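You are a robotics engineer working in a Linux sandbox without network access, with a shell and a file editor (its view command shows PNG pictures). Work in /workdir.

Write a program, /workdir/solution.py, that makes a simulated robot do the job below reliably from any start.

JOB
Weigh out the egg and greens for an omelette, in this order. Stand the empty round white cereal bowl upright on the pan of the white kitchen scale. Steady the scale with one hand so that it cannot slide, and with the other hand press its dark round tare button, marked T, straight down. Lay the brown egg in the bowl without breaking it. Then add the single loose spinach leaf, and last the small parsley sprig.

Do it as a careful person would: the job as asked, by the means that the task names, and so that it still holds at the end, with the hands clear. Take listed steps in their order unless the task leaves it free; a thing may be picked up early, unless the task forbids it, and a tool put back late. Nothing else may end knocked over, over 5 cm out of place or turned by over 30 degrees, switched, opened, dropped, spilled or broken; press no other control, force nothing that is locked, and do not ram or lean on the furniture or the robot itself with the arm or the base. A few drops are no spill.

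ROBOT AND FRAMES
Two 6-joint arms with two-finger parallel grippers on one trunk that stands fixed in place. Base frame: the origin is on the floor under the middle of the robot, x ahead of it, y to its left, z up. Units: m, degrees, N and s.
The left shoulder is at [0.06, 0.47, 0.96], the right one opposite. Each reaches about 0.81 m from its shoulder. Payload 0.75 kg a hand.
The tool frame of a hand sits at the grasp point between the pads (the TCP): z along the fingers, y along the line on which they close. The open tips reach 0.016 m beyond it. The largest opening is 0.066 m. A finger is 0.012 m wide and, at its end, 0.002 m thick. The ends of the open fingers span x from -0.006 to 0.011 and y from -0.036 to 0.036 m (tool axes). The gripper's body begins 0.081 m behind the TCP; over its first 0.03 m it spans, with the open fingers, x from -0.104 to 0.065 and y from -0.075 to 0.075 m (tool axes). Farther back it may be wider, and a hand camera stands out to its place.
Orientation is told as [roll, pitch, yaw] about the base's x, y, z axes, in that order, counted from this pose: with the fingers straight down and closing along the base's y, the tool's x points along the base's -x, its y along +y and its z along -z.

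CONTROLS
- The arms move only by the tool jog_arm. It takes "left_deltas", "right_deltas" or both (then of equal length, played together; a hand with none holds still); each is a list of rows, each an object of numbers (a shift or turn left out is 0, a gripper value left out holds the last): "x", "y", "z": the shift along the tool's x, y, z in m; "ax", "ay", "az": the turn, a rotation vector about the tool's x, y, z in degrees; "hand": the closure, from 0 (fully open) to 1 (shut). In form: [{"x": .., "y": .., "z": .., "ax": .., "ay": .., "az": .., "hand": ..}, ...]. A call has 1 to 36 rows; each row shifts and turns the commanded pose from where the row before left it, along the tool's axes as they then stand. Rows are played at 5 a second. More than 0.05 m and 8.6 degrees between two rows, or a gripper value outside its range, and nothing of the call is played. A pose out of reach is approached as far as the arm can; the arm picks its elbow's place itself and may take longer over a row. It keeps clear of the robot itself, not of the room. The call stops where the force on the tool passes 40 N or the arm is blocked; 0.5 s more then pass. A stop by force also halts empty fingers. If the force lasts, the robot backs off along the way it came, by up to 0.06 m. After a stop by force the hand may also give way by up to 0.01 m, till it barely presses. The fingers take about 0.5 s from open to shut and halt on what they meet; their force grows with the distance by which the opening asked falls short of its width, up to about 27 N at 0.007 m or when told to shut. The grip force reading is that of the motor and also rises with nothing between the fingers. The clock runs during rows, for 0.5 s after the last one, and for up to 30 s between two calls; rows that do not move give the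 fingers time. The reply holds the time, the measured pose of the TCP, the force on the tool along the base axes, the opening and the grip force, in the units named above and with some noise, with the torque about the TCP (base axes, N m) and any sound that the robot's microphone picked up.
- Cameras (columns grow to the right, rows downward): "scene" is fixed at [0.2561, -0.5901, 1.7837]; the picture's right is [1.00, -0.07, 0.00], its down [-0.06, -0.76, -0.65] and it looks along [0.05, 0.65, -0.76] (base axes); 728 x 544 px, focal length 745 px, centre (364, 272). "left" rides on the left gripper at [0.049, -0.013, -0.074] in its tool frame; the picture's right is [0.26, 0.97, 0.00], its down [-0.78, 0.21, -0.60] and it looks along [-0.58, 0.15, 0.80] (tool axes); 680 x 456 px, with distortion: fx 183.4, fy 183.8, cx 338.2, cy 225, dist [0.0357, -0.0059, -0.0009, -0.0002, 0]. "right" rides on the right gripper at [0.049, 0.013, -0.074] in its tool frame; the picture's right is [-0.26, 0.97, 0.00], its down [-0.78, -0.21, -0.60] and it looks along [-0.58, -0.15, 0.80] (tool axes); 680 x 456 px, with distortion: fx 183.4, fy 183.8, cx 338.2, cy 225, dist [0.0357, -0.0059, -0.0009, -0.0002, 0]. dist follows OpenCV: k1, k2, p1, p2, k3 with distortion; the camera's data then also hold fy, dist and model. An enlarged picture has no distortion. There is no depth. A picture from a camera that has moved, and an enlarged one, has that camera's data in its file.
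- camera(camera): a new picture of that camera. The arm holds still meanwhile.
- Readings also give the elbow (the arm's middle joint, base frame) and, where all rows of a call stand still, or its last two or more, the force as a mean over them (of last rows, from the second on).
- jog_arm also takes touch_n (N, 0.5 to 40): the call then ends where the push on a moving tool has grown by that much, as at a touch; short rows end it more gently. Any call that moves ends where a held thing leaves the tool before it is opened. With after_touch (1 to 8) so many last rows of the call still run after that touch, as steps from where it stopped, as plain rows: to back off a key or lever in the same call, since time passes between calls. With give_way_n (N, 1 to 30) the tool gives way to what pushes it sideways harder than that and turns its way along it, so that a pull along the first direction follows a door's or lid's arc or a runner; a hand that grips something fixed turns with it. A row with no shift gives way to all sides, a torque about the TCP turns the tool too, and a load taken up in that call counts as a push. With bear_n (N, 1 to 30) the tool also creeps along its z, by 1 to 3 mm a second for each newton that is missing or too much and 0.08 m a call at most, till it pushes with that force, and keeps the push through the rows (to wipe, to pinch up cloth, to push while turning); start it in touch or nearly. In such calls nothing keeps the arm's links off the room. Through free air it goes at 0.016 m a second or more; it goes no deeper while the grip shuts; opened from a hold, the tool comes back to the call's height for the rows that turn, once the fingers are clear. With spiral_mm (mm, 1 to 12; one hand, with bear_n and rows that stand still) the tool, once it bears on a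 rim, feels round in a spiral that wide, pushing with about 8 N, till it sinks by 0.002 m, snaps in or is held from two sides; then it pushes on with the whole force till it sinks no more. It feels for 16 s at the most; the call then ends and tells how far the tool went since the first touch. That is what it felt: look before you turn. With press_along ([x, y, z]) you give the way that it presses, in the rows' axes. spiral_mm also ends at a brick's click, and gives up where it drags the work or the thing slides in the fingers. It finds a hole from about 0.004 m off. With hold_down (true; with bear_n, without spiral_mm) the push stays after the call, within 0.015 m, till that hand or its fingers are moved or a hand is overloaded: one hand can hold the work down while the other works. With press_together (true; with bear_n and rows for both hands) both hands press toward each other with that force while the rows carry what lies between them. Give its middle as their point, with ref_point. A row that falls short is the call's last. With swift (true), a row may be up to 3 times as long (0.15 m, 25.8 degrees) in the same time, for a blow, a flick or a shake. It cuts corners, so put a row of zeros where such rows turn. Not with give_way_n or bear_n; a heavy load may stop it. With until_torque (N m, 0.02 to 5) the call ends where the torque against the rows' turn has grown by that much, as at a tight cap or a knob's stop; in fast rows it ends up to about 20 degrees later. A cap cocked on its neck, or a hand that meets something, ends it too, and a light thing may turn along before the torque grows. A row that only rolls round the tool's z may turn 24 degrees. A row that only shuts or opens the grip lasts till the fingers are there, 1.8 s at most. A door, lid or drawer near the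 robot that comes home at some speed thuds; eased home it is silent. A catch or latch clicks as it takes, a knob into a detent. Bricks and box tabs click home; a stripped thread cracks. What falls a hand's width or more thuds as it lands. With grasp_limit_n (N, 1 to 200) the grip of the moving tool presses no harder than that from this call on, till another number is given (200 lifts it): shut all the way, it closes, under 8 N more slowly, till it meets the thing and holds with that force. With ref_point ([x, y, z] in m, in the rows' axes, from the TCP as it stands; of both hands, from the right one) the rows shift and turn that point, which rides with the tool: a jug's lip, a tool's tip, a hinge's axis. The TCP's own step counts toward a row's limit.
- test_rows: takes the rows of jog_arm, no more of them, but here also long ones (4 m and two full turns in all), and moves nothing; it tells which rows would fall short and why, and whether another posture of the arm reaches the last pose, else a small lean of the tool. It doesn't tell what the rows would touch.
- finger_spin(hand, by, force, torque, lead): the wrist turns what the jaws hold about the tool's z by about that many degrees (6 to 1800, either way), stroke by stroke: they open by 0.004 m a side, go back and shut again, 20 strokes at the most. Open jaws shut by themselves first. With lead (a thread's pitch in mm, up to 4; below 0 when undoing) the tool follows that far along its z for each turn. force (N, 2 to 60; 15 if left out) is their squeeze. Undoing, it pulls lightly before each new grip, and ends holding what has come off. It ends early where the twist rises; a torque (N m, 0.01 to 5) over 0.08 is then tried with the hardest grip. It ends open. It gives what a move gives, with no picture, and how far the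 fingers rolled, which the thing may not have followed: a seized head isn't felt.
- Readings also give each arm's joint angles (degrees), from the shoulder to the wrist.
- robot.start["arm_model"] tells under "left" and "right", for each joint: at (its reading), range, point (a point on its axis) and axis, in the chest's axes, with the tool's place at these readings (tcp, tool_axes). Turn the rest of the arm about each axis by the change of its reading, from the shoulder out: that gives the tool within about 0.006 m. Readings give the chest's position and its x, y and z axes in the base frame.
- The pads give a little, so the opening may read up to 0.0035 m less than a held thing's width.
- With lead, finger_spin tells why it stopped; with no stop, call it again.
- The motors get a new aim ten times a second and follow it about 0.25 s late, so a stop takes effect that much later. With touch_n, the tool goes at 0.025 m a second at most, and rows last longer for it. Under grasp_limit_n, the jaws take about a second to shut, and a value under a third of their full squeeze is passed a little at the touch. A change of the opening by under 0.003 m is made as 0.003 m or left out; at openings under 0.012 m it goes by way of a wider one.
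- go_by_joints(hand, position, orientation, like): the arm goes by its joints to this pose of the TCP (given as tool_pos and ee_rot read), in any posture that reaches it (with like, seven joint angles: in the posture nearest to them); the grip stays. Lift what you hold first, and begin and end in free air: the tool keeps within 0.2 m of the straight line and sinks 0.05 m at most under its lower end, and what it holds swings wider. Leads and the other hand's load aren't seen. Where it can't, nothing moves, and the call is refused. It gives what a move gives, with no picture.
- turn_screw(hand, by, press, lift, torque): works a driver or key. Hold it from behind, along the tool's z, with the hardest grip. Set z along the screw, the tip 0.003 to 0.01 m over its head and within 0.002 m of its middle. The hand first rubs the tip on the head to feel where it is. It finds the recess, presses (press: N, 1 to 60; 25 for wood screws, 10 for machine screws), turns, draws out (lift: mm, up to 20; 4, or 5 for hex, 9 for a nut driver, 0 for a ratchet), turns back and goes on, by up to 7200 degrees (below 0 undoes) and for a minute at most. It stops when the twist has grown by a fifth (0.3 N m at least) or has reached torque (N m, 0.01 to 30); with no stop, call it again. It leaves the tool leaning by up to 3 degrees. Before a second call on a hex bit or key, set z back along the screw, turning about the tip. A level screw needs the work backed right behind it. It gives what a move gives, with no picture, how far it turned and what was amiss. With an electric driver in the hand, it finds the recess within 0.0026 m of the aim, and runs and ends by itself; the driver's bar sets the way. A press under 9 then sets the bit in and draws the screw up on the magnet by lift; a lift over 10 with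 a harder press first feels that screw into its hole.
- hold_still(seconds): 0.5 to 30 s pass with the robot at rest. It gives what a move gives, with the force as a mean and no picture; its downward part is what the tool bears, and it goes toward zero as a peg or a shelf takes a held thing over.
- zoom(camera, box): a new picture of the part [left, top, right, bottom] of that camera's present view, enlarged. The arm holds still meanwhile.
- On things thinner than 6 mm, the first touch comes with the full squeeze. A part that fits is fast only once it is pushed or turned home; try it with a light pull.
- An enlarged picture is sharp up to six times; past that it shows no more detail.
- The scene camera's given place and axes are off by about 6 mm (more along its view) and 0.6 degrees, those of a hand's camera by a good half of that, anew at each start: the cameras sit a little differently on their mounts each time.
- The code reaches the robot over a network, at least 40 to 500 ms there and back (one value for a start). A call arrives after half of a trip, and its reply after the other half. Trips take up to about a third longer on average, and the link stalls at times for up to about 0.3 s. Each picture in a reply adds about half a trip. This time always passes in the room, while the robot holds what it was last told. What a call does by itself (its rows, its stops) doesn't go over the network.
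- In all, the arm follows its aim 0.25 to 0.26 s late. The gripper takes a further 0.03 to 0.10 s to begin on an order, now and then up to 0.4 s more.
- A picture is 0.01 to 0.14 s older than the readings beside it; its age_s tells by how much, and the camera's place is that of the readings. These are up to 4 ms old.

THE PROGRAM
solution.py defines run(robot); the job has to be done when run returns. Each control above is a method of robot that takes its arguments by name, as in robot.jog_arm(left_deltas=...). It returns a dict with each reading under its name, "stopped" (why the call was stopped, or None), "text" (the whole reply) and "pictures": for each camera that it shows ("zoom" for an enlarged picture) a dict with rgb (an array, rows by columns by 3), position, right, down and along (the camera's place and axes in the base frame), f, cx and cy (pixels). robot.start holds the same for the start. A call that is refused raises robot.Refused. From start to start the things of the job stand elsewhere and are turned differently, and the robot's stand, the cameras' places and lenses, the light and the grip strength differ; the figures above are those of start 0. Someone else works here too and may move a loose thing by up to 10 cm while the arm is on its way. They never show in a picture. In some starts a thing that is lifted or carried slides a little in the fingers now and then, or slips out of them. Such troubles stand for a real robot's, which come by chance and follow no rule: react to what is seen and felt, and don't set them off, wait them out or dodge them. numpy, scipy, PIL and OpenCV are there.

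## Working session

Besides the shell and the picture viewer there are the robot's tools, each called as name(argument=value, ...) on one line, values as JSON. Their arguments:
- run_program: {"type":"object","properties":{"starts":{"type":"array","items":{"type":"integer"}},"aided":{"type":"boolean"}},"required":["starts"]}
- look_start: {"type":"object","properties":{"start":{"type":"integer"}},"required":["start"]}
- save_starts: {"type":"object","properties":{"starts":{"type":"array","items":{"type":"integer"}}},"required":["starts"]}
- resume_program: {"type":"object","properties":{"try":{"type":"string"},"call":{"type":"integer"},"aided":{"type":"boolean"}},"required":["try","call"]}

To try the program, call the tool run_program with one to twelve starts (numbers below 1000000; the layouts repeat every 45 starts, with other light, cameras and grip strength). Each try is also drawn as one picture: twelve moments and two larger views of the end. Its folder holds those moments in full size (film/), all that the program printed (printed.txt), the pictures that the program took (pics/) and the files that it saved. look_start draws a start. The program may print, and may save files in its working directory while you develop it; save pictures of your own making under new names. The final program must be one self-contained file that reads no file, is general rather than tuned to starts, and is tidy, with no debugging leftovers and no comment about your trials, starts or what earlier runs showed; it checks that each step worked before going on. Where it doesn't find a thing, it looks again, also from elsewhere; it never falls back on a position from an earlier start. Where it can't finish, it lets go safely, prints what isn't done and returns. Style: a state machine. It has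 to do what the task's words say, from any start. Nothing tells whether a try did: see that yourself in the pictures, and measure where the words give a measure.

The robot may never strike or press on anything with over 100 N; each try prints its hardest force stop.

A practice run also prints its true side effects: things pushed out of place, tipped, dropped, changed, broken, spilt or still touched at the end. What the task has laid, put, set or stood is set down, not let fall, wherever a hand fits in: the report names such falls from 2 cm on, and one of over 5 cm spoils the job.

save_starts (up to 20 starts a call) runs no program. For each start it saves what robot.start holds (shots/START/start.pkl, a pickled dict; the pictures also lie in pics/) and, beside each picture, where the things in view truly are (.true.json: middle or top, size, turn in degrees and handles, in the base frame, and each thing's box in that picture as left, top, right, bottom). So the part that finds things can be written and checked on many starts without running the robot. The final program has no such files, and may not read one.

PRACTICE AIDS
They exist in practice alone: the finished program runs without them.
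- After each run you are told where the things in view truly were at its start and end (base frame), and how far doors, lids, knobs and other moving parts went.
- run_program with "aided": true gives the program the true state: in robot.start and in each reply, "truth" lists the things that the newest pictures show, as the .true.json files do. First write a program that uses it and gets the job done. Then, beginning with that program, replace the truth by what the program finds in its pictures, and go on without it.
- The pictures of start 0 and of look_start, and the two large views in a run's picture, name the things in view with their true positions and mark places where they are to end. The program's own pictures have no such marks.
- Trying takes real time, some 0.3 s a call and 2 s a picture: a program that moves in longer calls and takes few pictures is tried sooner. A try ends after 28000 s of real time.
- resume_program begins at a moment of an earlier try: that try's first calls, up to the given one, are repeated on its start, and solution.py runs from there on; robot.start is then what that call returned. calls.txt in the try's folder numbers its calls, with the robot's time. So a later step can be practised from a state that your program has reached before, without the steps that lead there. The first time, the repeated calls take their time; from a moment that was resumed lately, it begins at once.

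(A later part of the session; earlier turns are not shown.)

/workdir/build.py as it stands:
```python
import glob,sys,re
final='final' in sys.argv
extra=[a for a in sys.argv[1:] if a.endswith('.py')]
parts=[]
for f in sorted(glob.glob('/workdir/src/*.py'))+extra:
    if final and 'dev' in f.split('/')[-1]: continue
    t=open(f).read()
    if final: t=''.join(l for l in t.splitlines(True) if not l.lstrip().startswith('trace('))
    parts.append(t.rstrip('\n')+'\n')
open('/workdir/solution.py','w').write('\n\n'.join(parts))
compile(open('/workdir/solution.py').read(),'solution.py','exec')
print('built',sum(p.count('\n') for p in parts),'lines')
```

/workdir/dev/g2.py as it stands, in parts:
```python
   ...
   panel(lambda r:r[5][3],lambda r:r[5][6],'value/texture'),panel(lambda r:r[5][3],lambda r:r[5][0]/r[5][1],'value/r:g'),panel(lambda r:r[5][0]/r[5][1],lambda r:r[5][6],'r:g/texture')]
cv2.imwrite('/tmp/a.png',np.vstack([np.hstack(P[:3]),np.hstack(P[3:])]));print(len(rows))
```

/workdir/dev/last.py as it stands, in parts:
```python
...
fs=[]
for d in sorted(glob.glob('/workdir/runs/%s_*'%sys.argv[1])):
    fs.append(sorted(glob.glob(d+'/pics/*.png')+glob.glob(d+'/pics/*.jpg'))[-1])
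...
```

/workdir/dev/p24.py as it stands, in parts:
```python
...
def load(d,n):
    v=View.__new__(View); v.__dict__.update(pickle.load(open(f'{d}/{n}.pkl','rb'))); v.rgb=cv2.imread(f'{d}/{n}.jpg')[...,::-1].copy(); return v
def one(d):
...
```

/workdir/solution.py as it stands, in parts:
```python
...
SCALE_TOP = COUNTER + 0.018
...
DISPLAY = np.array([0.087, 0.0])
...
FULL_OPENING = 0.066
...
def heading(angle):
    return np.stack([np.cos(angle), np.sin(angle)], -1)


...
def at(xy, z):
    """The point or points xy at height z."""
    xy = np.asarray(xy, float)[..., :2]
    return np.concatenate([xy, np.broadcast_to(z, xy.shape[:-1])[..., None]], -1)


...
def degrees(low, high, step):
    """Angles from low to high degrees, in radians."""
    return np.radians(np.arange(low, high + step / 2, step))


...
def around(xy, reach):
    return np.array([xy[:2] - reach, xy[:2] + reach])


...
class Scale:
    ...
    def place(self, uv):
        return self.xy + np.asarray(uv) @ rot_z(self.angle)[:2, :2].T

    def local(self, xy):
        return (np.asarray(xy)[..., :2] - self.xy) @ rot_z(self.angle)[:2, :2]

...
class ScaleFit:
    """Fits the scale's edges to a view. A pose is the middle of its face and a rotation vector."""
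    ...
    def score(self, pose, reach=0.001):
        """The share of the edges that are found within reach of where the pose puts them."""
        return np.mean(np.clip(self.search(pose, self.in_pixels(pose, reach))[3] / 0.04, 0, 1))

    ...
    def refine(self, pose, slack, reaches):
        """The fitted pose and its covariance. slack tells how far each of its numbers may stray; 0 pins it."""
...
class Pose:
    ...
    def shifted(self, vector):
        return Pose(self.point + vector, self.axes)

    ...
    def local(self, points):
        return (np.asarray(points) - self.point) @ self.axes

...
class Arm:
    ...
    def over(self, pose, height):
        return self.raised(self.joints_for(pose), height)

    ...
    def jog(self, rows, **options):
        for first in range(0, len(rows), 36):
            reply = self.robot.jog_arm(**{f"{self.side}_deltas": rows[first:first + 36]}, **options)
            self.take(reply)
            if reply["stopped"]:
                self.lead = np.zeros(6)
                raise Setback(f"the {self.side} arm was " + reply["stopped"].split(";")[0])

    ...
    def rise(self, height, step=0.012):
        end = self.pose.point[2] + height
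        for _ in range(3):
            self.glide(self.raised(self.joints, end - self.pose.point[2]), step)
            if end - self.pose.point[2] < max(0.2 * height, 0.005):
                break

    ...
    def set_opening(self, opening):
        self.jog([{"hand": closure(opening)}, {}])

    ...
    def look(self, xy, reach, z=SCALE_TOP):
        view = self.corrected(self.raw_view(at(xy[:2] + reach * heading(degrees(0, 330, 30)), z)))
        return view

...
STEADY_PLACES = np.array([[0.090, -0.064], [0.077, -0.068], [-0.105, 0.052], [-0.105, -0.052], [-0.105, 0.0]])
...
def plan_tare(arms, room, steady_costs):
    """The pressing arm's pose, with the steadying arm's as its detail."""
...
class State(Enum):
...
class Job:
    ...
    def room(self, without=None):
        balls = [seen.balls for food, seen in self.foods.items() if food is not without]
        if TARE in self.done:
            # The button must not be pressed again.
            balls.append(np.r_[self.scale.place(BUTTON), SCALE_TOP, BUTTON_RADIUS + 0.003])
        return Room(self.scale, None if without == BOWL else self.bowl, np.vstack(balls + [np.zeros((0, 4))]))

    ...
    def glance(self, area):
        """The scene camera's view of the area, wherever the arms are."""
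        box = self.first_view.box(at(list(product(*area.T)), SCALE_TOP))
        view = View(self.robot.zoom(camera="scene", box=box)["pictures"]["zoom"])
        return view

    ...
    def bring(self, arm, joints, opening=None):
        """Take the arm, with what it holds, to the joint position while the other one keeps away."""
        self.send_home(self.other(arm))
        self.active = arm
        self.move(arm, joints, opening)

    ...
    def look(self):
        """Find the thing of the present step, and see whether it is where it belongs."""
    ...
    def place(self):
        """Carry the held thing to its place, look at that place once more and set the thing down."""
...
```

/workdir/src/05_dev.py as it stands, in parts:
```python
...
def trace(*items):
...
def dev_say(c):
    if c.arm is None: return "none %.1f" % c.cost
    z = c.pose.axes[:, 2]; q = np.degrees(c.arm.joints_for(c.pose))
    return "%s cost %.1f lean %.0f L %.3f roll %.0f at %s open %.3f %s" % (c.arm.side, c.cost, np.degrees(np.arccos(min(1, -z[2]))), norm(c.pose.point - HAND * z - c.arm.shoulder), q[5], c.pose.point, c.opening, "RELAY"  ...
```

```bash
cd /workdir && cp -r src keep/src_backup_l && cat > dev/e32.py <<'E'
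def _ladder(self):
    press = plan_tare(self.arms, self.room(), self.steady_costs)
    trace("tare", dev_say(press), press and dev_say(press.detail))
    steady = press.detail
    arm = steady.arm
    if steady.detail < 2:
        print("front place")
        return State.LEAVE
    u_dir = at(heading(self.scale.angle), 0.0)
    z = steady.pose.axes[:, 2]
    print("place", steady.detail, arm.side, "lean along u %.0f" % np.degrees(np.arcsin(z @ u_dir)), "lean %.0f" % np.degrees(np.arccos(-z[2])))
    middle = self.scale.place(DISPLAY)
    for k, du in enumerate((0.009, 0.005, 0.001, -0.003, -0.007)):
        touch = replace(steady, pose=steady.pose.shifted(du * u_dir))
        try:
            if k == 0:
                self.bring(arm, arm.over(touch.pose, 0.05), FULL_OPENING / 2)
                view = arm.look(self.scale.place(np.array([-0.06, 0.0])), 0.13)
                cv2.imwrite("hover.jpg", view.rgb[..., ::-1])
                fit = ScaleFit(view, self.scale.angle, self.bowl)
                pose, cov = fit.refine(np.r_[self.scale.xy, SCALE_TOP, 0, 0, 0], np.array([0.01, 0.01, 0.002, 0, 0, 0.03]), (0.012, 0.008, 0.005, 0.003, 0.0015))
                seen = Scale(pose[:2], self.scale.angle + pose[5])
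                off = self.scale.local(seen.place(STEADY_PLACES[steady.detail])) - STEADY_PLACES[steady.detail]
                print("hand camera: scale off by u %.1f v %.1f score %.2f" % (*(off * 1000), fit.score(pose)))
                arm.set_opening(0.0)
            self.steady(touch)
            note = "ok"
        except Setback as s:
            note = str(s)[:40]
        self.robot.hold_still(seconds=4)
        arm.jog([{}])
        view = self.glance(around(middle, 0.05))
        cv2.imwrite("d%d.jpg" % k, view.rgb[..., ::-1])
        d = (arm.pose.point - touch.pose.point) * 1000
        print("u %.0f crept %.1f dz %.1f %s" % (1000 * (du - 0.105), d @ u_dir, d[2], note))
        arm.rise(0.05)
    return State.LEAVE
Job.tare = _ladder
E
python3 build.py dev/e32.py
```

```text
built 2199 lines
```

run_program(starts=[301,121,211,83,238,206,220,203], aided=true)

```text
start 301: the program ran to its end; ended at 279 s after 174 calls; force stops 0; side effects: cereal bowl is still touched; picture: runs/071_start301/film.png
truly, at the start (base frame, m): cereal bowl middle [0.512, 0.19, 0.934], turned -84.0 degrees; kitchen scale pan top [0.576, -0.121, 0.918], turned 93.0 degrees; kitchen scale middle [0.594, -0.12, 0.909], turned 93.0 degrees; kitchen scale tare button middle [0.677, -0.06, 0.919], slid to -0.0 (shut 0.0, open 0.002); egg middle [0.382, -0.253, 0.919], turned -66.0 degrees; spinach leaf middle [0.512, -0.369, 0.904], turned 134.0 degrees; parsley sprig middle [0.375, -0.017, 0.921], turned 148.0 degrees
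truly, at the end (base frame, m): cereal bowl middle [0.293, -0.407, 1.101], turned -91.0 degrees; kitchen scale pan top [0.573, -0.085, 0.918], turned 118.0 degrees; kitchen scale middle [0.589, -0.077, 0.909], turned 118.0 degrees; kitchen scale tare button middle [0.64, 0.012, 0.919], slid to -0.0 (shut 0.0, open 0.002); egg middle [0.382, -0.253, 0.919], turned -66.0 degrees; spinach leaf middle [0.512, -0.369, 0.904], turned 134.0 degrees; parsley sprig middle [0.375, -0.017, 0.921], turned 148.0 degrees
truly, parts that move: kitchen scale tare button slides from 0 (shut) to 2 (open) mm: -0 at the start, -0 to -0 on the way, -0 at the end; top right island drawer slides from 0 (shut) to 475 (open) mm: 0 at the start, 0 to 0 on the way, 0 at the end; dial turns from 0 (shut) to 355 (open) degrees: 0 at the start, 0 to 0 on the way, 0 at the end; second right island drawer slides from 0 (shut) to 475 (open) mm: 0 at the start, 0 to 0 on the way, 0 at the end; third right island drawer slides from 0 (shut) to 475 (open) mm: 0 at the start, 0 to 0 on the way, 0 at the end
place 3 right lean along u 40 lean 40
hand camera: scale off by u -1.0 v 1.3 score 0.13
u -96 crept 4.9 dz 39.2 something is in the fingers' way
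u -100 crept 4.1 dz 39.2 something is in the fingers' way
u -104 crept 2.9 dz 39.5 something is in the fingers' way
u -108 crept 3.1 dz 38.3 something is in the fingers' way
u -112 crept 2.7 dz 39.2 something is in the fingers' way
Not done: taring the scale; laying the egg in the bowl; adding the spinach leaf; adding the parsley sprig.

start 121: the program crashed; ended at 169 s after 89 calls; force stops 0; side effects: none; picture: runs/071_start121/film.png
truly, at the start (base frame, m): cereal bowl middle [0.512, 0.19, 0.934], turned -84.0 degrees; kitchen scale pan top [0.576, -0.121, 0.918], turned 93.0 degrees; kitchen scale middle [0.594, -0.12, 0.909], turned 93.0 degrees; kitchen scale tare button middle [0.677, -0.061, 0.919], slid to -0.0 (shut 0.0, open 0.002); egg middle [0.382, -0.253, 0.919], turned -66.0 degrees; spinach leaf middle [0.512, -0.369, 0.904], turned 134.0 degrees; parsley sprig middle [0.375, -0.017, 0.921], turned 148.0 degrees
truly, at the end (base frame, m): cereal bowl middle [0.629, -0.105, 0.952], turned -114.0 degrees; kitchen scale pan top [0.649, -0.088, 0.918], turned 91.0 degrees; kitchen scale middle [0.667, -0.087, 0.909], turned 91.0 degrees; kitchen scale tare button middle [0.752, -0.031, 0.919], slid to -0.0 (shut 0.0, open 0.002); egg middle [0.382, -0.253, 0.919], turned -66.0 degrees; spinach leaf middle [0.512, -0.369, 0.904], turned 134.0 degrees; parsley sprig middle [0.375, -0.017, 0.921], turned 148.0 degrees; top right island drawer middle [0.577, -0.08, 0.779], slid to 0.0 (shut 0.0, open 0.475); dial middle [0.92, -0.08, 0.948], turned to 0.0 degrees (shut 0.0, open 355.0); kitchen timer middle [0.92, -0.08, 0.917], turned -75.0 degrees; china garlic spoon middle [0.685, 0.545, 0.916], turned -59.0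 degrees
truly, parts that move: kitchen scale tare button slides from 0 (shut) to 2 (open) mm: -0 at the start, -0 to -0 on the way, -0 at the end; top right island drawer slides from 0 (shut) to 475 (open) mm: 0 at the start, 0 to 0 on the way, 0 at the end; dial turns from 0 (shut) to 355 (open) degrees: 0 at the start, 0 to 0 on the way, 0 at the end; second right island drawer slides from 0 (shut) to 475 (open) mm: 0 at the start, 0 to 0 on the way, 0 at the end
While getting the scale within reach: the scale has been moved.
Traceback (most recent call last):
  File "solution.py", line 2171, in run
    Job(robot).run()
    ~~~~~~~~~~~~~~^^
  File "solution.py", line 1577, in run
    state = handlers[state]()
  File "solution.py", line 2178, in _ladder
    arm = steady.arm
          ^^^^^^^^^^
AttributeError: 'NoneType' object has no attribute 'arm'

start 211: the program ran to its end; ended at 332 s after 184 calls; force stops 0; side effects: cereal bowl is still touched; picture: runs/071_start211/film.png
truly, at the start (base frame, m): cereal bowl middle [0.512, 0.19, 0.934], turned -84.0 degrees; kitchen scale pan top [0.576, -0.121, 0.918], turned 93.0 degrees; kitchen scale middle [0.594, -0.12, 0.909], turned 93.0 degrees; kitchen scale tare button middle [0.677, -0.061, 0.919], slid to -0.0 (shut 0.0, open 0.002); egg middle [0.382, -0.253, 0.919], turned -66.0 degrees; spinach leaf middle [0.512, -0.369, 0.904], turned 134.0 degrees; parsley sprig middle [0.375, -0.017, 0.921], turned 148.0 degrees
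truly, at the end (base frame, m): cereal bowl middle [0.292, -0.523, 1.092], turned 75.0 degrees; kitchen scale pan top [0.566, -0.088, 0.918], turned 116.0 degrees; kitchen scale middle [0.582, -0.08, 0.909], turned 116.0 degrees; kitchen scale tare button middle [0.635, 0.007, 0.919], slid to -0.0 (shut 0.0, open 0.002); egg middle [0.382, -0.253, 0.919], turned -66.0 degrees; spinach leaf middle [0.512, -0.369, 0.904], turned 134.0 degrees; parsley sprig middle [0.375, -0.017, 0.921], turned 148.0 degrees
truly, parts that move: kitchen scale tare button slides from 0 (shut) to 2 (open) mm: -0 at the start, -0 to -0 on the way, -0 at the end; top right island drawer slides from 0 (shut) to 475 (open) mm: 0 at the start, 0 to 0 on the way, 0 at the end; dial turns from 0 (shut) to 355 (open) degrees: 0 at the start, 0 to 0 on the way, 0 at the end; second right island drawer slides from 0 (shut) to 475 (open) mm: 0 at the start, 0 to 0 on the way, 0 at the end; third right island drawer slides from 0 (shut) to 475 (open) mm: 0 at the start, 0 to 0 on the way, 0 at the end
place 3 right lean along u 16 lean 40
hand camera: scale off by u -1.6 v -13.1 score 0.16
u -96 crept 5.6 dz 37.8 something is in the fingers' way
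u -100 crept 3.5 dz 37.3 something is in the fingers' way
u -104 crept 2.5 dz 35.4 something is in the fingers' way
u -108 crept 3.1 dz 36.9 something is in the fingers' way
u -112 crept 3.8 dz 9.1 the steadying hand did not come to rest 
Not done: taring the scale; laying the egg in the bowl; adding the spinach leaf; adding the parsley sprig.

start 83: the program ran to its end; ended at 207 s after 151 calls; force stops 0; side effects: none; picture: runs/071_start83/film.png
truly, at the start (base frame, m): cereal bowl middle [0.474, 0.174, 0.934], turned 176.0 degrees; kitchen scale pan top [0.383, -0.102, 0.918], turned -180.0 degrees; kitchen scale middle [0.383, -0.084, 0.909], turned -180.0 degrees; kitchen scale tare button middle [0.328, 0.002, 0.919], slid to -0.0 (shut 0.0, open 0.002); egg middle [0.496, -0.305, 0.919], turned 132.0 degrees; spinach leaf middle [0.368, -0.314, 0.904], turned -82.0 degrees; parsley sprig middle [0.337, 0.107, 0.921], turned -74.0 degrees
truly, at the end (base frame, m): cereal bowl middle [0.392, -0.105, 0.952], turned 144.0 degrees; kitchen scale pan top [0.383, -0.102, 0.918], turned 180.0 degrees; kitchen scale middle [0.383, -0.084, 0.909], turned 180.0 degrees; kitchen scale tare button middle [0.328, 0.002, 0.919], slid to -0.0 (shut 0.0, open 0.002); egg middle [0.496, -0.305, 0.919], turned 132.0 degrees; spinach leaf middle [0.368, -0.314, 0.904], turned -82.0 degrees; parsley sprig middle [0.337, 0.107, 0.921], turned -74.0 degrees; china garlic spoon middle [0.635, 0.595, 0.916], turned -59.0 degrees
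truly, parts that move: kitchen scale tare button slides from 0 (shut) to 2 (open) mm: -0 at the start, -0 to -0 on the way, -0 at the end; top right island drawer slides from 0 (shut) to 475 (open) mm: 0 at the start, 0 to 0 on the way, 0 at the end; second right island drawer slides from 0 (shut) to 475 (open) mm: 0 at the start, 0 to 0 on the way, 0 at the end
While standing the bowl on the scale: it slid in the fingers.
place 2 right lean along u 24 lean 24
hand camera: scale off by u -0.2 v 9.2 score 0.12
u -96 crept -0.5 dz 1.9 ok
u -100 crept 0.9 dz 2.3 ok
u -104 crept 1.2 dz 2.1 ok
u -108 crept 2.6 dz 2.3 ok
u -112 crept -1.5 dz 0.7 ok
Not done: taring the scale; laying the egg in the bowl; adding the spinach leaf; adding the parsley sprig.

start 238: the program ran to its end; ended at 199 s after 153 calls; force stops 0; side effects: none; picture: runs/071_start238/film.png
truly, at the start (base frame, m): cereal bowl middle [0.45, 0.202, 0.934], turned -7.0 degrees; kitchen scale pan top [0.471, -0.048, 0.918], turned 180.0 degrees; kitchen scale middle [0.471, -0.03, 0.909], turned 180.0 degrees; kitchen scale tare button middle [0.416, 0.056, 0.919], slid to -0.0 (shut 0.0, open 0.002); egg middle [0.299, -0.203, 0.919], turned -22.0 degrees; spinach leaf middle [0.318, -0.077, 0.904], turned -102.0 degrees; parsley sprig middle [0.296, 0.261, 0.921], turned 171.0 degrees; top right island drawer middle [0.477, 0.07, 0.779], slid to 0.0 (shut 0.0, open 0.475)
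truly, at the end (base frame, m): cereal bowl middle [0.463, -0.059, 0.952], turned -20.0 degrees; kitchen scale pan top [0.471, -0.048, 0.918], turned -180.0 degrees; kitchen scale middle [0.471, -0.03, 0.909], turned -180.0 degrees; kitchen scale tare button middle [0.416, 0.056, 0.919], slid to -0.0 (shut 0.0, open 0.002); egg middle [0.299, -0.203, 0.919], turned -22.0 degrees; spinach leaf middle [0.318, -0.077, 0.904], turned -102.0 degrees; parsley sprig middle [0.296, 0.261, 0.921], turned 171.0 degrees; square dinner plate middle [0.659, 0.503, 0.914], turned -83.0 degrees
truly, parts that move: kitchen scale tare button slides from 0 (shut) to 2 (open) mm: -0 at the start, -0 to -0 on the way, -0 at the end; top right island drawer slides from 0 (shut) to 475 (open) mm: 0 at the start, 0 to 0 on the way, 0 at the end; dial turns from 0 (shut) to 355 (open) degrees: 0 at the start, 0 to 0 on the way, 0 at the end; second right island drawer slides from 0 (shut) to 475 (open) mm: 0 at the start, 0 to 0 on the way, 0 at the end
place 3 right lean along u 39 lean 40
hand camera: scale off by u -2.3 v 4.6 score 0.06
u -96 crept 3.2 dz -1.7 ok
u -100 crept 1.8 dz -1.7 ok
u -104 crept 1.3 dz -2.0 ok
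u -108 crept 1.9 dz -1.8 ok
u -112 crept 5.0 dz -1.9 ok
Not done: taring the scale; laying the egg in the bowl; adding the spinach leaf; adding the parsley sprig.

start 206: the program ran to its end; ended at 258 s after 180 calls; force stops 0; side effects: none; picture: runs/071_start206/film.png
truly, at the start (base frame, m): cereal bowl middle [0.404, 0.268, 0.934], turned -68.0 degrees; kitchen scale pan top [0.542, -0.05, 0.918], turned 4.0 degrees; kitchen scale middle [0.543, -0.068, 0.909], turned 4.0 degrees; kitchen scale tare button middle [0.604, -0.15, 0.919], slid to -0.0 (shut 0.0, open 0.002); egg middle [0.501, -0.327, 0.919], turned 54.0 degrees; spinach leaf middle [0.316, -0.215, 0.904], turned 76.0 degrees; parsley sprig middle [0.336, 0.06, 0.921], turned 124.0 degrees
truly, at the end (base frame, m): cereal bowl middle [0.543, -0.079, 0.952], turned -109.0 degrees; kitchen scale pan top [0.542, -0.05, 0.918], turned 4.0 degrees; kitchen scale middle [0.543, -0.068, 0.909], turned 4.0 degrees; kitchen scale tare button middle [0.604, -0.15, 0.919], slid to -0.0 (shut 0.0, open 0.002); egg middle [0.501, -0.327, 0.919], turned 54.0 degrees; spinach leaf middle [0.316, -0.215, 0.904], turned 76.0 degrees; parsley sprig middle [0.336, 0.06, 0.921], turned 124.0 degrees; china garlic spoon middle [0.635, 0.595, 0.916], turned -59.0 degrees
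truly, parts that move: kitchen scale tare button slides from 0 (shut) to 2 (open) mm: -0 at the start, -0 to -0 on the way, -0 at the end; top right island drawer slides from 0 (shut) to 475 (open) mm: 0 at the start, 0 to 0 on the way, 0 at the end; dial turns from 0 (shut) to 355 (open) degrees: 0 at the start, 0 to 0 on the way, 0 at the end; second right island drawer slides from 0 (shut) to 475 (open) mm: 0 at the start, 0 to 0 on the way, 0 at the end; third right island drawer slides from 0 (shut) to 475 (open) mm: 0 at the start, 0 to 0 on the way, 0 at the end
place 3 left lean along u 11 lean 24
hand camera: scale off by u -1.3 v -0.9 score 0.13
u -96 crept -0.0 dz 0.2 ok
u -100 crept 2.5 dz 0.2 ok
u -104 crept -0.2 dz 0.1 ok
u -108 crept 1.2 dz 0.1 ok
u -112 crept 3.1 dz 0.3 ok
Not done: taring the scale; laying the egg in the bowl; adding the spinach leaf; adding the parsley sprig.

start 220: the program ran to its end; ended at 168 s after 106 calls; force stops 0; side effects: cereal bowl is still touched; picture: runs/071_start220/film.png
truly, at the start (base frame, m): cereal bowl middle [0.43, 0.2, 0.934], turned -90.0 degrees; kitchen scale pan top [0.457, -0.043, 0.918], turned 177.0 degrees; kitchen scale middle [0.458, -0.025, 0.909], turned 177.0 degrees; kitchen scale tare button middle [0.407, 0.064, 0.919], slid to -0.0 (shut 0.0, open 0.002); egg middle [0.439, -0.176, 0.919], turned -174.0 degrees; spinach leaf middle [0.312, -0.194, 0.904], turned -143.0 degrees; parsley sprig middle [0.269, 0.106, 0.921], turned 66.0 degrees; top right island drawer middle [0.477, 0.02, 0.779], slid to 0.0 (shut 0.0, open 0.475)
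truly, at the end (base frame, m): cereal bowl middle [0.302, -0.528, 1.089], turned 109.0 degrees; kitchen scale pan top [0.457, -0.043, 0.918], turned 177.0 degrees; kitchen scale middle [0.458, -0.025, 0.909], turned 177.0 degrees; kitchen scale tare button middle [0.407, 0.064, 0.919], slid to -0.0 (shut 0.0, open 0.002); egg middle [0.439, -0.176, 0.919], turned -174.0 degrees; spinach leaf middle [0.312, -0.194, 0.904], turned -143.0 degrees; parsley sprig middle [0.269, 0.106, 0.921], turned 66.0 degrees; china garlic spoon middle [0.585, 0.645, 0.916], turned -59.0 degrees; square dinner plate middle [0.659, 0.453, 0.914], turned -83.0 degrees; china salt spoon middle [0.635, 0.669, 0.916], turned -57.0 degrees
truly, parts that move: kitchen scale tare button slides from 0 (shut) to 2 (open) mm: -0 at the start, -0 to -0 on the way, -0 at the end; top right island drawer slides from 0 (shut) to 475 (open) mm: 0 at the start, 0 to 0 on the way, 0 at the end; dial turns from 0 (shut) to 355 (open) degrees: 0 at the start, 0 to 0 on the way, 0 at the end
While standing the bowl on the scale: it is no longer where it was.
place 2 right lean along u 24 lean 24
hand camera: scale off by u 0.2 v 2.6 score 0.10
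u -96 crept 3.9 dz 37.8 something is in the fingers' way
u -100 crept 2.5 dz 39.2 something is in the fingers' way
u -104 crept 2.5 dz 38.1 something is in the fingers' way
u -108 crept 2.7 dz 37.4 something is in the fingers' way
u -112 crept 2.4 dz 42.4 something is in the fingers' way
Not done: taring the scale; laying the egg in the bowl; adding the spinach leaf; adding the parsley sprig.

start 203: the program ran to its end; ended at 264 s after 107 calls; force stops 0; side effects: cereal bowl tipped; cereal bowl is still touched; picture: runs/071_start203/film.png
truly, at the start (base frame, m): cereal bowl middle [0.42, 0.209, 0.934], turned 3.0 degrees; kitchen scale pan top [0.434, -0.089, 0.918], turned 75.0 degrees; kitchen scale middle [0.451, -0.094, 0.909], turned 75.0 degrees; kitchen scale tare button middle [0.548, -0.063, 0.919], slid to -0.0 (shut 0.0, open 0.002); egg middle [0.414, -0.285, 0.919], turned 113.0 degrees; spinach leaf middle [0.259, -0.18, 0.904], turned -2.0 degrees; parsley sprig middle [0.278, 0.183, 0.921], turned 84.0 degrees
truly, at the end (base frame, m): cereal bowl middle [0.284, 0.529, 1.11], turned 49.0 degrees; kitchen scale pan top [0.434, -0.089, 0.918], turned 75.0 degrees; kitchen scale middle [0.451, -0.094, 0.909], turned 75.0 degrees; kitchen scale tare button middle [0.548, -0.063, 0.919], slid to -0.0 (shut 0.0, open 0.002); egg middle [0.414, -0.285, 0.919], turned 113.0 degrees; spinach leaf middle [0.259, -0.18, 0.904], turned -2.0 degrees; parsley sprig middle [0.278, 0.183, 0.921], turned 84.0 degrees; china garlic spoon middle [0.585, 0.645, 0.916], turned -59.0 degrees; square dinner plate middle [0.659, 0.452, 0.914], turned -83.0 degrees; china salt spoon middle [0.636, 0.669, 0.916], turned -57.0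 degrees
truly, parts that move: kitchen scale tare button slides from 0 (shut) to 2 (open) mm: -0 at the start, -0 to -0 on the way, -0 at the end; top right island drawer slides from 0 (shut) to 475 (open) mm: 0 at the start, 0 to 0 on the way, 0 at the end; dial turns from 0 (shut) to 355 (open) degrees: 0 at the start, 0 to 0 on the way, 0 at the end; second right island drawer slides from 0 (shut) to 475 (open) mm: 0 at the start, 0 to 0 on the way, 0 at the end
place 3 left lean along u 55 lean 56
hand camera: scale off by u -2.4 v 0.5 score 0.02
u -96 crept 0.2 dz 25.1 something is in the fingers' way
u -100 crept -1.3 dz 23.2 something is in the fingers' way
u -104 crept 0.6 dz 23.5 something is in the fingers' way
u -108 crept -0.0 dz 23.1 something is in the fingers' way
u -112 crept 0.5 dz 25.8 something is in the fingers' way
Not done: taring the scale; laying the egg in the bowl; adding the spinach leaf; adding the parsley sprig.
```

```bash
cd /workdir && cat > dev/lad.py <<'E'
import sys,glob,cv2,numpy as np
rows=[]
for d in sorted(glob.glob('/workdir/runs/%s_*'%sys.argv[1])):
    if len(sys.argv)>2 and d.split('start')[-1] not in sys.argv[2:]: continue
    ims=[]
    for n in ['hover']*('hover' in sys.argv)+['d%d'%k for k in range(5)]:
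        im=cv2.imread(f'{d}/{n}.jpg')
        c=np.zeros((150,200,3),np.uint8)
        if im is not None:
            h,w=im.shape[:2]; s=min(200/w,150/h)
            im=cv2.resize(im,None,fx=s,fy=s,interpolation=cv2.INTER_AREA); c[:im.shape[0],:im.shape[1]]=im
        cv2.putText(c,d.split('start')[-1]+' '+n,(2,14),0,0.5,(0,0,255),1)
        ims.append(c)
    rows.append(np.hstack(ims))
cv2.imwrite('/tmp/a.png',np.vstack(rows))
E
python3 dev/lad.py 071 83 238 206 220 hover
python3 - <<'E'
import re
t=open('/workdir/dev/e32.py').read()
a=t.index("            if k == 0:"); b=t.index("            self.steady(touch)")
t=t[:a]+t[b:]
t=t.replace("    steady = press.detail\n","    steady = press.detail\n    if not press:\n        print('no plan')\n        return State.LEAVE\n")
open('/workdir/dev/e32.py','w').write(t)
E
python3 build.py dev/e32.py
```

```text
built 2192 lines
```

View /tmp/a.png

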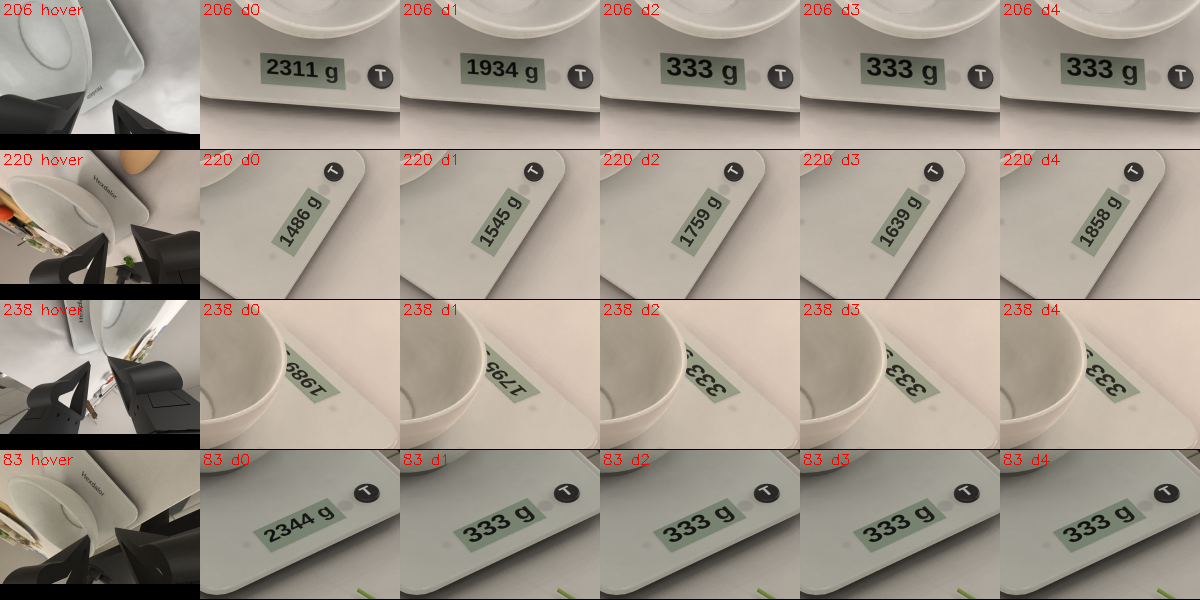

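run_program(starts=[301,211,31,166,220,203], aided=true)

```text
start 301: the program ran to its end; ended at 310 s after 213 calls; force stops 0; side effects: none; picture: runs/072_start301/film.png
truly, at the start (base frame, m): cereal bowl middle [0.512, 0.19, 0.934], turned -84.0 degrees; kitchen scale pan top [0.576, -0.121, 0.918], turned 93.0 degrees; kitchen scale middle [0.594, -0.12, 0.909], turned 93.0 degrees; kitchen scale tare button middle [0.677, -0.06, 0.919], slid to -0.0 (shut 0.0, open 0.002); egg middle [0.382, -0.253, 0.919], turned -66.0 degrees; spinach leaf middle [0.512, -0.369, 0.904], turned 134.0 degrees; parsley sprig middle [0.375, -0.017, 0.921], turned 148.0 degrees
truly, at the end (base frame, m): cereal bowl middle [0.562, -0.091, 0.952], turned -113.0 degrees; kitchen scale pan top [0.574, -0.086, 0.918], turned 117.0 degrees; kitchen scale middle [0.59, -0.077, 0.909], turned 117.0 degrees; kitchen scale tare button middle [0.641, 0.011, 0.919], slid to -0.0 (shut 0.0, open 0.002); egg middle [0.382, -0.253, 0.919], turned -66.0 degrees; spinach leaf middle [0.512, -0.369, 0.904], turned 134.0 degrees; parsley sprig middle [0.375, -0.017, 0.921], turned 148.0 degrees; china garlic spoon middle [0.685, 0.545, 0.916], turned -59.0 degrees
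truly, parts that move: kitchen scale tare button slides from 0 (shut) to 2 (open) mm: -0 at the start, -0 to -0 on the way, -0 at the end; top right island drawer slides from 0 (shut) to 475 (open) mm: 0 at the start, 0 to 0 on the way, 0 at the end; dial turns from 0 (shut) to 355 (open) degrees: 0 at the start, 0 to 0 on the way, 0 at the end; second right island drawer slides from 0 (shut) to 475 (open) mm: 0 at the start, 0 to 0 on the way, 0 at the end; third right island drawer slides from 0 (shut) to 475 (open) mm: 0 at the start, 0 to 0 on the way, 0 at the end
place 3 right lean along u 32 lean 32
u -96 crept 2.2 dz 0.9 ok
u -100 crept 4.0 dz 1.2 ok
u -104 crept 5.9 dz 1.1 ok
u -108 crept 3.1 dz 1.4 ok
u -112 crept 2.5 dz 1.4 ok
Not done: taring the scale; laying the egg in the bowl; adding the spinach leaf; adding the parsley sprig.

start 211: the program ran to its end; ended at 361 s after 216 calls; force stops 0; side effects: none; picture: runs/072_start211/film.png
truly, at the start (base frame, m): cereal bowl middle [0.512, 0.19, 0.934], turned -84.0 degrees; kitchen scale pan top [0.576, -0.121, 0.918], turned 93.0 degrees; kitchen scale middle [0.594, -0.12, 0.909], turned 93.0 degrees; kitchen scale tare button middle [0.677, -0.061, 0.919], slid to -0.0 (shut 0.0, open 0.002); egg middle [0.382, -0.253, 0.919], turned -66.0 degrees; spinach leaf middle [0.512, -0.369, 0.904], turned 134.0 degrees; parsley sprig middle [0.375, -0.017, 0.921], turned 148.0 degrees
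truly, at the end (base frame, m): cereal bowl middle [0.547, -0.094, 0.952], turned -113.0 degrees; kitchen scale pan top [0.564, -0.088, 0.918], turned 116.0 degrees; kitchen scale middle [0.581, -0.08, 0.909], turned 116.0 degrees; kitchen scale tare button middle [0.634, 0.007, 0.919], slid to -0.0 (shut 0.0, open 0.002); egg middle [0.382, -0.253, 0.919], turned -66.0 degrees; spinach leaf middle [0.512, -0.369, 0.904], turned 134.0 degrees; parsley sprig middle [0.375, -0.017, 0.921], turned 148.0 degrees
truly, parts that move: kitchen scale tare button slides from 0 (shut) to 2 (open) mm: -0 at the start, -0 to -0 on the way, -0 at the end; top right island drawer slides from 0 (shut) to 475 (open) mm: 0 at the start, 0 to 0 on the way, 0 at the end; dial turns from 0 (shut) to 355 (open) degrees: 0 at the start, 0 to 0 on the way, 0 at the end; second right island drawer slides from 0 (shut) to 475 (open) mm: 0 at the start, 0 to 0 on the way, 0 at the end; third right island drawer slides from 0 (shut) to 475 (open) mm: 0 at the start, 0 to 0 on the way, 0 at the end
place 3 right lean along u 16 lean 40
u -96 crept 3.7 dz 1.6 ok
u -100 crept 4.4 dz 1.6 ok
u -104 crept 2.3 dz 1.5 ok
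u -108 crept 1.5 dz 1.5 ok
u -112 crept 3.6 dz 1.5 ok
Not done: taring the scale; laying the egg in the bowl; adding the spinach leaf; adding the parsley sprig.

start 31: the program ran to its end; ended at 301 s after 214 calls; force stops 0; side effects: none; picture: runs/072_start31/film.png
truly, at the start (base frame, m): cereal bowl middle [0.512, 0.19, 0.934], turned -84.0 degrees; kitchen scale pan top [0.576, -0.121, 0.918], turned 93.0 degrees; kitchen scale middle [0.594, -0.12, 0.909], turned 93.0 degrees; kitchen scale tare button middle [0.677, -0.06, 0.919], slid to -0.0 (shut 0.0, open 0.002); egg middle [0.382, -0.253, 0.919], turned -66.0 degrees; spinach leaf middle [0.512, -0.369, 0.904], turned 134.0 degrees; parsley sprig middle [0.375, -0.017, 0.921], turned 148.0 degrees
truly, at the end (base frame, m): cereal bowl middle [0.564, -0.093, 0.952], turned -118.0 degrees; kitchen scale pan top [0.564, -0.088, 0.918], turned 116.0 degrees; kitchen scale middle [0.58, -0.08, 0.909], turned 116.0 degrees; kitchen scale tare button middle [0.633, 0.007, 0.919], slid to -0.0 (shut 0.0, open 0.002); egg middle [0.382, -0.253, 0.919], turned -66.0 degrees; spinach leaf middle [0.512, -0.369, 0.904], turned 134.0 degrees; parsley sprig middle [0.375, -0.017, 0.921], turned 148.0 degrees; china garlic spoon middle [0.685, 0.545, 0.916], turned -59.0 degrees
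truly, parts that move: kitchen scale tare button slides from 0 (shut) to 2 (open) mm: -0 at the start, -0 to -0 on the way, -0 at the end; top right island drawer slides from 0 (shut) to 475 (open) mm: 0 at the start, 0 to 0 on the way, 0 at the end; dial turns from 0 (shut) to 355 (open) degrees: 0 at the start, 0 to 0 on the way, 0 at the end; second right island drawer slides from 0 (shut) to 475 (open) mm: 0 at the start, 0 to 0 on the way, 0 at the end; third right island drawer slides from 0 (shut) to 475 (open) mm: 0 at the start, 0 to 0 on the way, 0 at the end
place 2 right lean along u 24 lean 24
u -96 crept 2.5 dz 1.2 ok
u -100 crept 1.5 dz 1.2 ok
u -104 crept 2.6 dz 1.2 ok
u -108 crept 4.8 dz 1.2 ok
u -112 crept 1.9 dz 1.3 ok
Not done: taring the scale; laying the egg in the bowl; adding the spinach leaf; adding the parsley sprig.

start 166: the program ran to its end; ended at 198 s after 87 calls; force stops 0; side effects: none; picture: runs/072_start166/film.png
truly, at the start (base frame, m): cereal bowl middle [0.512, 0.19, 0.934], turned -84.0 degrees; kitchen scale pan top [0.576, -0.121, 0.918], turned 93.0 degrees; kitchen scale middle [0.594, -0.12, 0.909], turned 93.0 degrees; kitchen scale tare button middle [0.677, -0.06, 0.919], slid to -0.0 (shut 0.0, open 0.002); egg middle [0.382, -0.253, 0.919], turned -66.0 degrees; spinach leaf middle [0.512, -0.369, 0.904], turned 134.0 degrees; parsley sprig middle [0.375, -0.017, 0.921], turned 148.0 degrees
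truly, at the end (base frame, m): cereal bowl middle [0.523, -0.071, 0.952], turned -105.0 degrees; kitchen scale pan top [0.536, -0.062, 0.918], turned 93.0 degrees; kitchen scale middle [0.554, -0.061, 0.909], turned 93.0 degrees; kitchen scale tare button middle [0.637, -0.002, 0.919], slid to -0.0 (shut 0.0, open 0.002); egg middle [0.382, -0.253, 0.919], turned -66.0 degrees; spinach leaf middle [0.512, -0.369, 0.904], turned 134.0 degrees; parsley sprig middle [0.375, -0.017, 0.921], turned 148.0 degrees
truly, parts that move: kitchen scale tare button slides from 0 (shut) to 2 (open) mm: -0 at the start, -0 to -0 on the way, -0 at the end; top right island drawer slides from 0 (shut) to 475 (open) mm: 0 at the start, 0 to 0 on the way, 0 at the end; dial turns from 0 (shut) to 355 (open) degrees: 0 at the start, 0 to 0 on the way, 0 at the end; second right island drawer slides from 0 (shut) to 475 (open) mm: 0 at the start, 0 to 0 on the way, 0 at the end
While getting the scale within reach: the scale has been moved.
front place
Not done: taring the scale; laying the egg in the bowl; adding the spinach leaf; adding the parsley sprig.

start 220: the program ran to its end; ended at 205 s after 151 calls; force stops 0; side effects: none; picture: runs/072_start220/film.png
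truly, at the start (base frame, m): cereal bowl middle [0.43, 0.2, 0.934], turned -90.0 degrees; kitchen scale pan top [0.457, -0.043, 0.918], turned 177.0 degrees; kitchen scale middle [0.458, -0.025, 0.909], turned 177.0 degrees; kitchen scale tare button middle [0.407, 0.064, 0.919], slid to -0.0 (shut 0.0, open 0.002); egg middle [0.439, -0.176, 0.919], turned -174.0 degrees; spinach leaf middle [0.312, -0.194, 0.904], turned -143.0 degrees; parsley sprig middle [0.269, 0.106, 0.921], turned 66.0 degrees; top right island drawer middle [0.477, 0.02, 0.779], slid to 0.0 (shut 0.0, open 0.475)
truly, at the end (base frame, m): cereal bowl middle [0.464, -0.047, 0.952], turned -103.0 degrees; kitchen scale pan top [0.457, -0.043, 0.918], turned 177.0 degrees; kitchen scale middle [0.458, -0.025, 0.909], turned 177.0 degrees; kitchen scale tare button middle [0.407, 0.064, 0.919], slid to -0.0 (shut 0.0, open 0.002); egg middle [0.439, -0.176, 0.919], turned -174.0 degrees; spinach leaf middle [0.312, -0.194, 0.904], turned -143.0 degrees; parsley sprig middle [0.269, 0.106, 0.921], turned 66.0 degrees; china garlic spoon middle [0.585, 0.645, 0.916], turned -59.0 degrees; square dinner plate middle [0.659, 0.453, 0.914], turned -83.0 degrees; china salt spoon middle [0.635, 0.669, 0.916], turned -57.0 degrees
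truly, parts that move: kitchen scale tare button slides from 0 (shut) to 2 (open) mm: -0 at the start, -0 to -0 on the way, -0 at the end; top right island drawer slides from 0 (shut) to 475 (open) mm: 0 at the start, 0 to 0 on the way, 0 at the end; dial turns from 0 (shut) to 355 (open) degrees: 0 at the start, 0 to 0 on the way, 0 at the end
While standing the bowl on the scale: it slid in the fingers.
place 2 right lean along u 18 lean 24
u -96 crept 0.2 dz 2.9 ok
u -100 crept 0.8 dz 2.8 ok
u -104 crept 2.0 dz 2.7 ok
u -108 crept 0.5 dz 2.8 ok
u -112 crept 2.3 dz 2.8 ok
Not done: taring the scale; laying the egg in the bowl; adding the spinach leaf; adding the parsley sprig.

start 203: the program ran to its end; ended at 295 s after 149 calls; force stops 0; side effects: none; picture: runs/072_start203/film.png
truly, at the start (base frame, m): cereal bowl middle [0.42, 0.209, 0.934], turned 3.0 degrees; kitchen scale pan top [0.434, -0.089, 0.918], turned 75.0 degrees; kitchen scale middle [0.451, -0.094, 0.909], turned 75.0 degrees; kitchen scale tare button middle [0.548, -0.063, 0.919], slid to -0.0 (shut 0.0, open 0.002); egg middle [0.414, -0.285, 0.919], turned 113.0 degrees; spinach leaf middle [0.259, -0.18, 0.904], turned -2.0 degrees; parsley sprig middle [0.278, 0.183, 0.921], turned 84.0 degrees
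truly, at the end (base frame, m): cereal bowl middle [0.433, -0.076, 0.952], turned -22.0 degrees; kitchen scale pan top [0.434, -0.089, 0.918], turned 75.0 degrees; kitchen scale middle [0.451, -0.094, 0.909], turned 75.0 degrees; kitchen scale tare button middle [0.548, -0.063, 0.919], slid to -0.0 (shut 0.0, open 0.002); egg middle [0.414, -0.285, 0.919], turned 113.0 degrees; spinach leaf middle [0.259, -0.18, 0.904], turned -2.0 degrees; parsley sprig middle [0.278, 0.183, 0.921], turned 84.0 degrees; china garlic spoon middle [0.585, 0.645, 0.916], turned -59.0 degrees; square dinner plate middle [0.659, 0.452, 0.914], turned -83.0 degrees; china salt spoon middle [0.636, 0.669, 0.916], turned -57.0 degrees
truly, parts that move: kitchen scale tare button slides from 0 (shut) to 2 (open) mm: -0 at the start, -0 to -0 on the way, -0 at the end; top right island drawer slides from 0 (shut) to 475 (open) mm: 0 at the start, 0 to 0 on the way, 0 at the end; dial turns from 0 (shut) to 355 (open) degrees: 0 at the start, 0 to 0 on the way, 0 at the end; second right island drawer slides from 0 (shut) to 475 (open) mm: 0 at the start, 0 to 0 on the way, 0 at the end
place 3 left lean along u 55 lean 56
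u -96 crept 0.8 dz 10.8 the steadying hand did not come to rest 
u -100 crept 2.4 dz -0.9 ok
u -104 crept 2.2 dz -0.8 ok
u -108 crept 2.6 dz -0.8 ok
u -112 crept 2.5 dz -0.6 ok
Not done: taring the scale; laying the egg in the bowl; adding the spinach leaf; adding the parsley sprig.
```

```bash
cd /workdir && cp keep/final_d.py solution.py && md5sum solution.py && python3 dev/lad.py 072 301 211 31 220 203
```

```text
03be2beeef939cc103696a2161e9e996  solution.py
```

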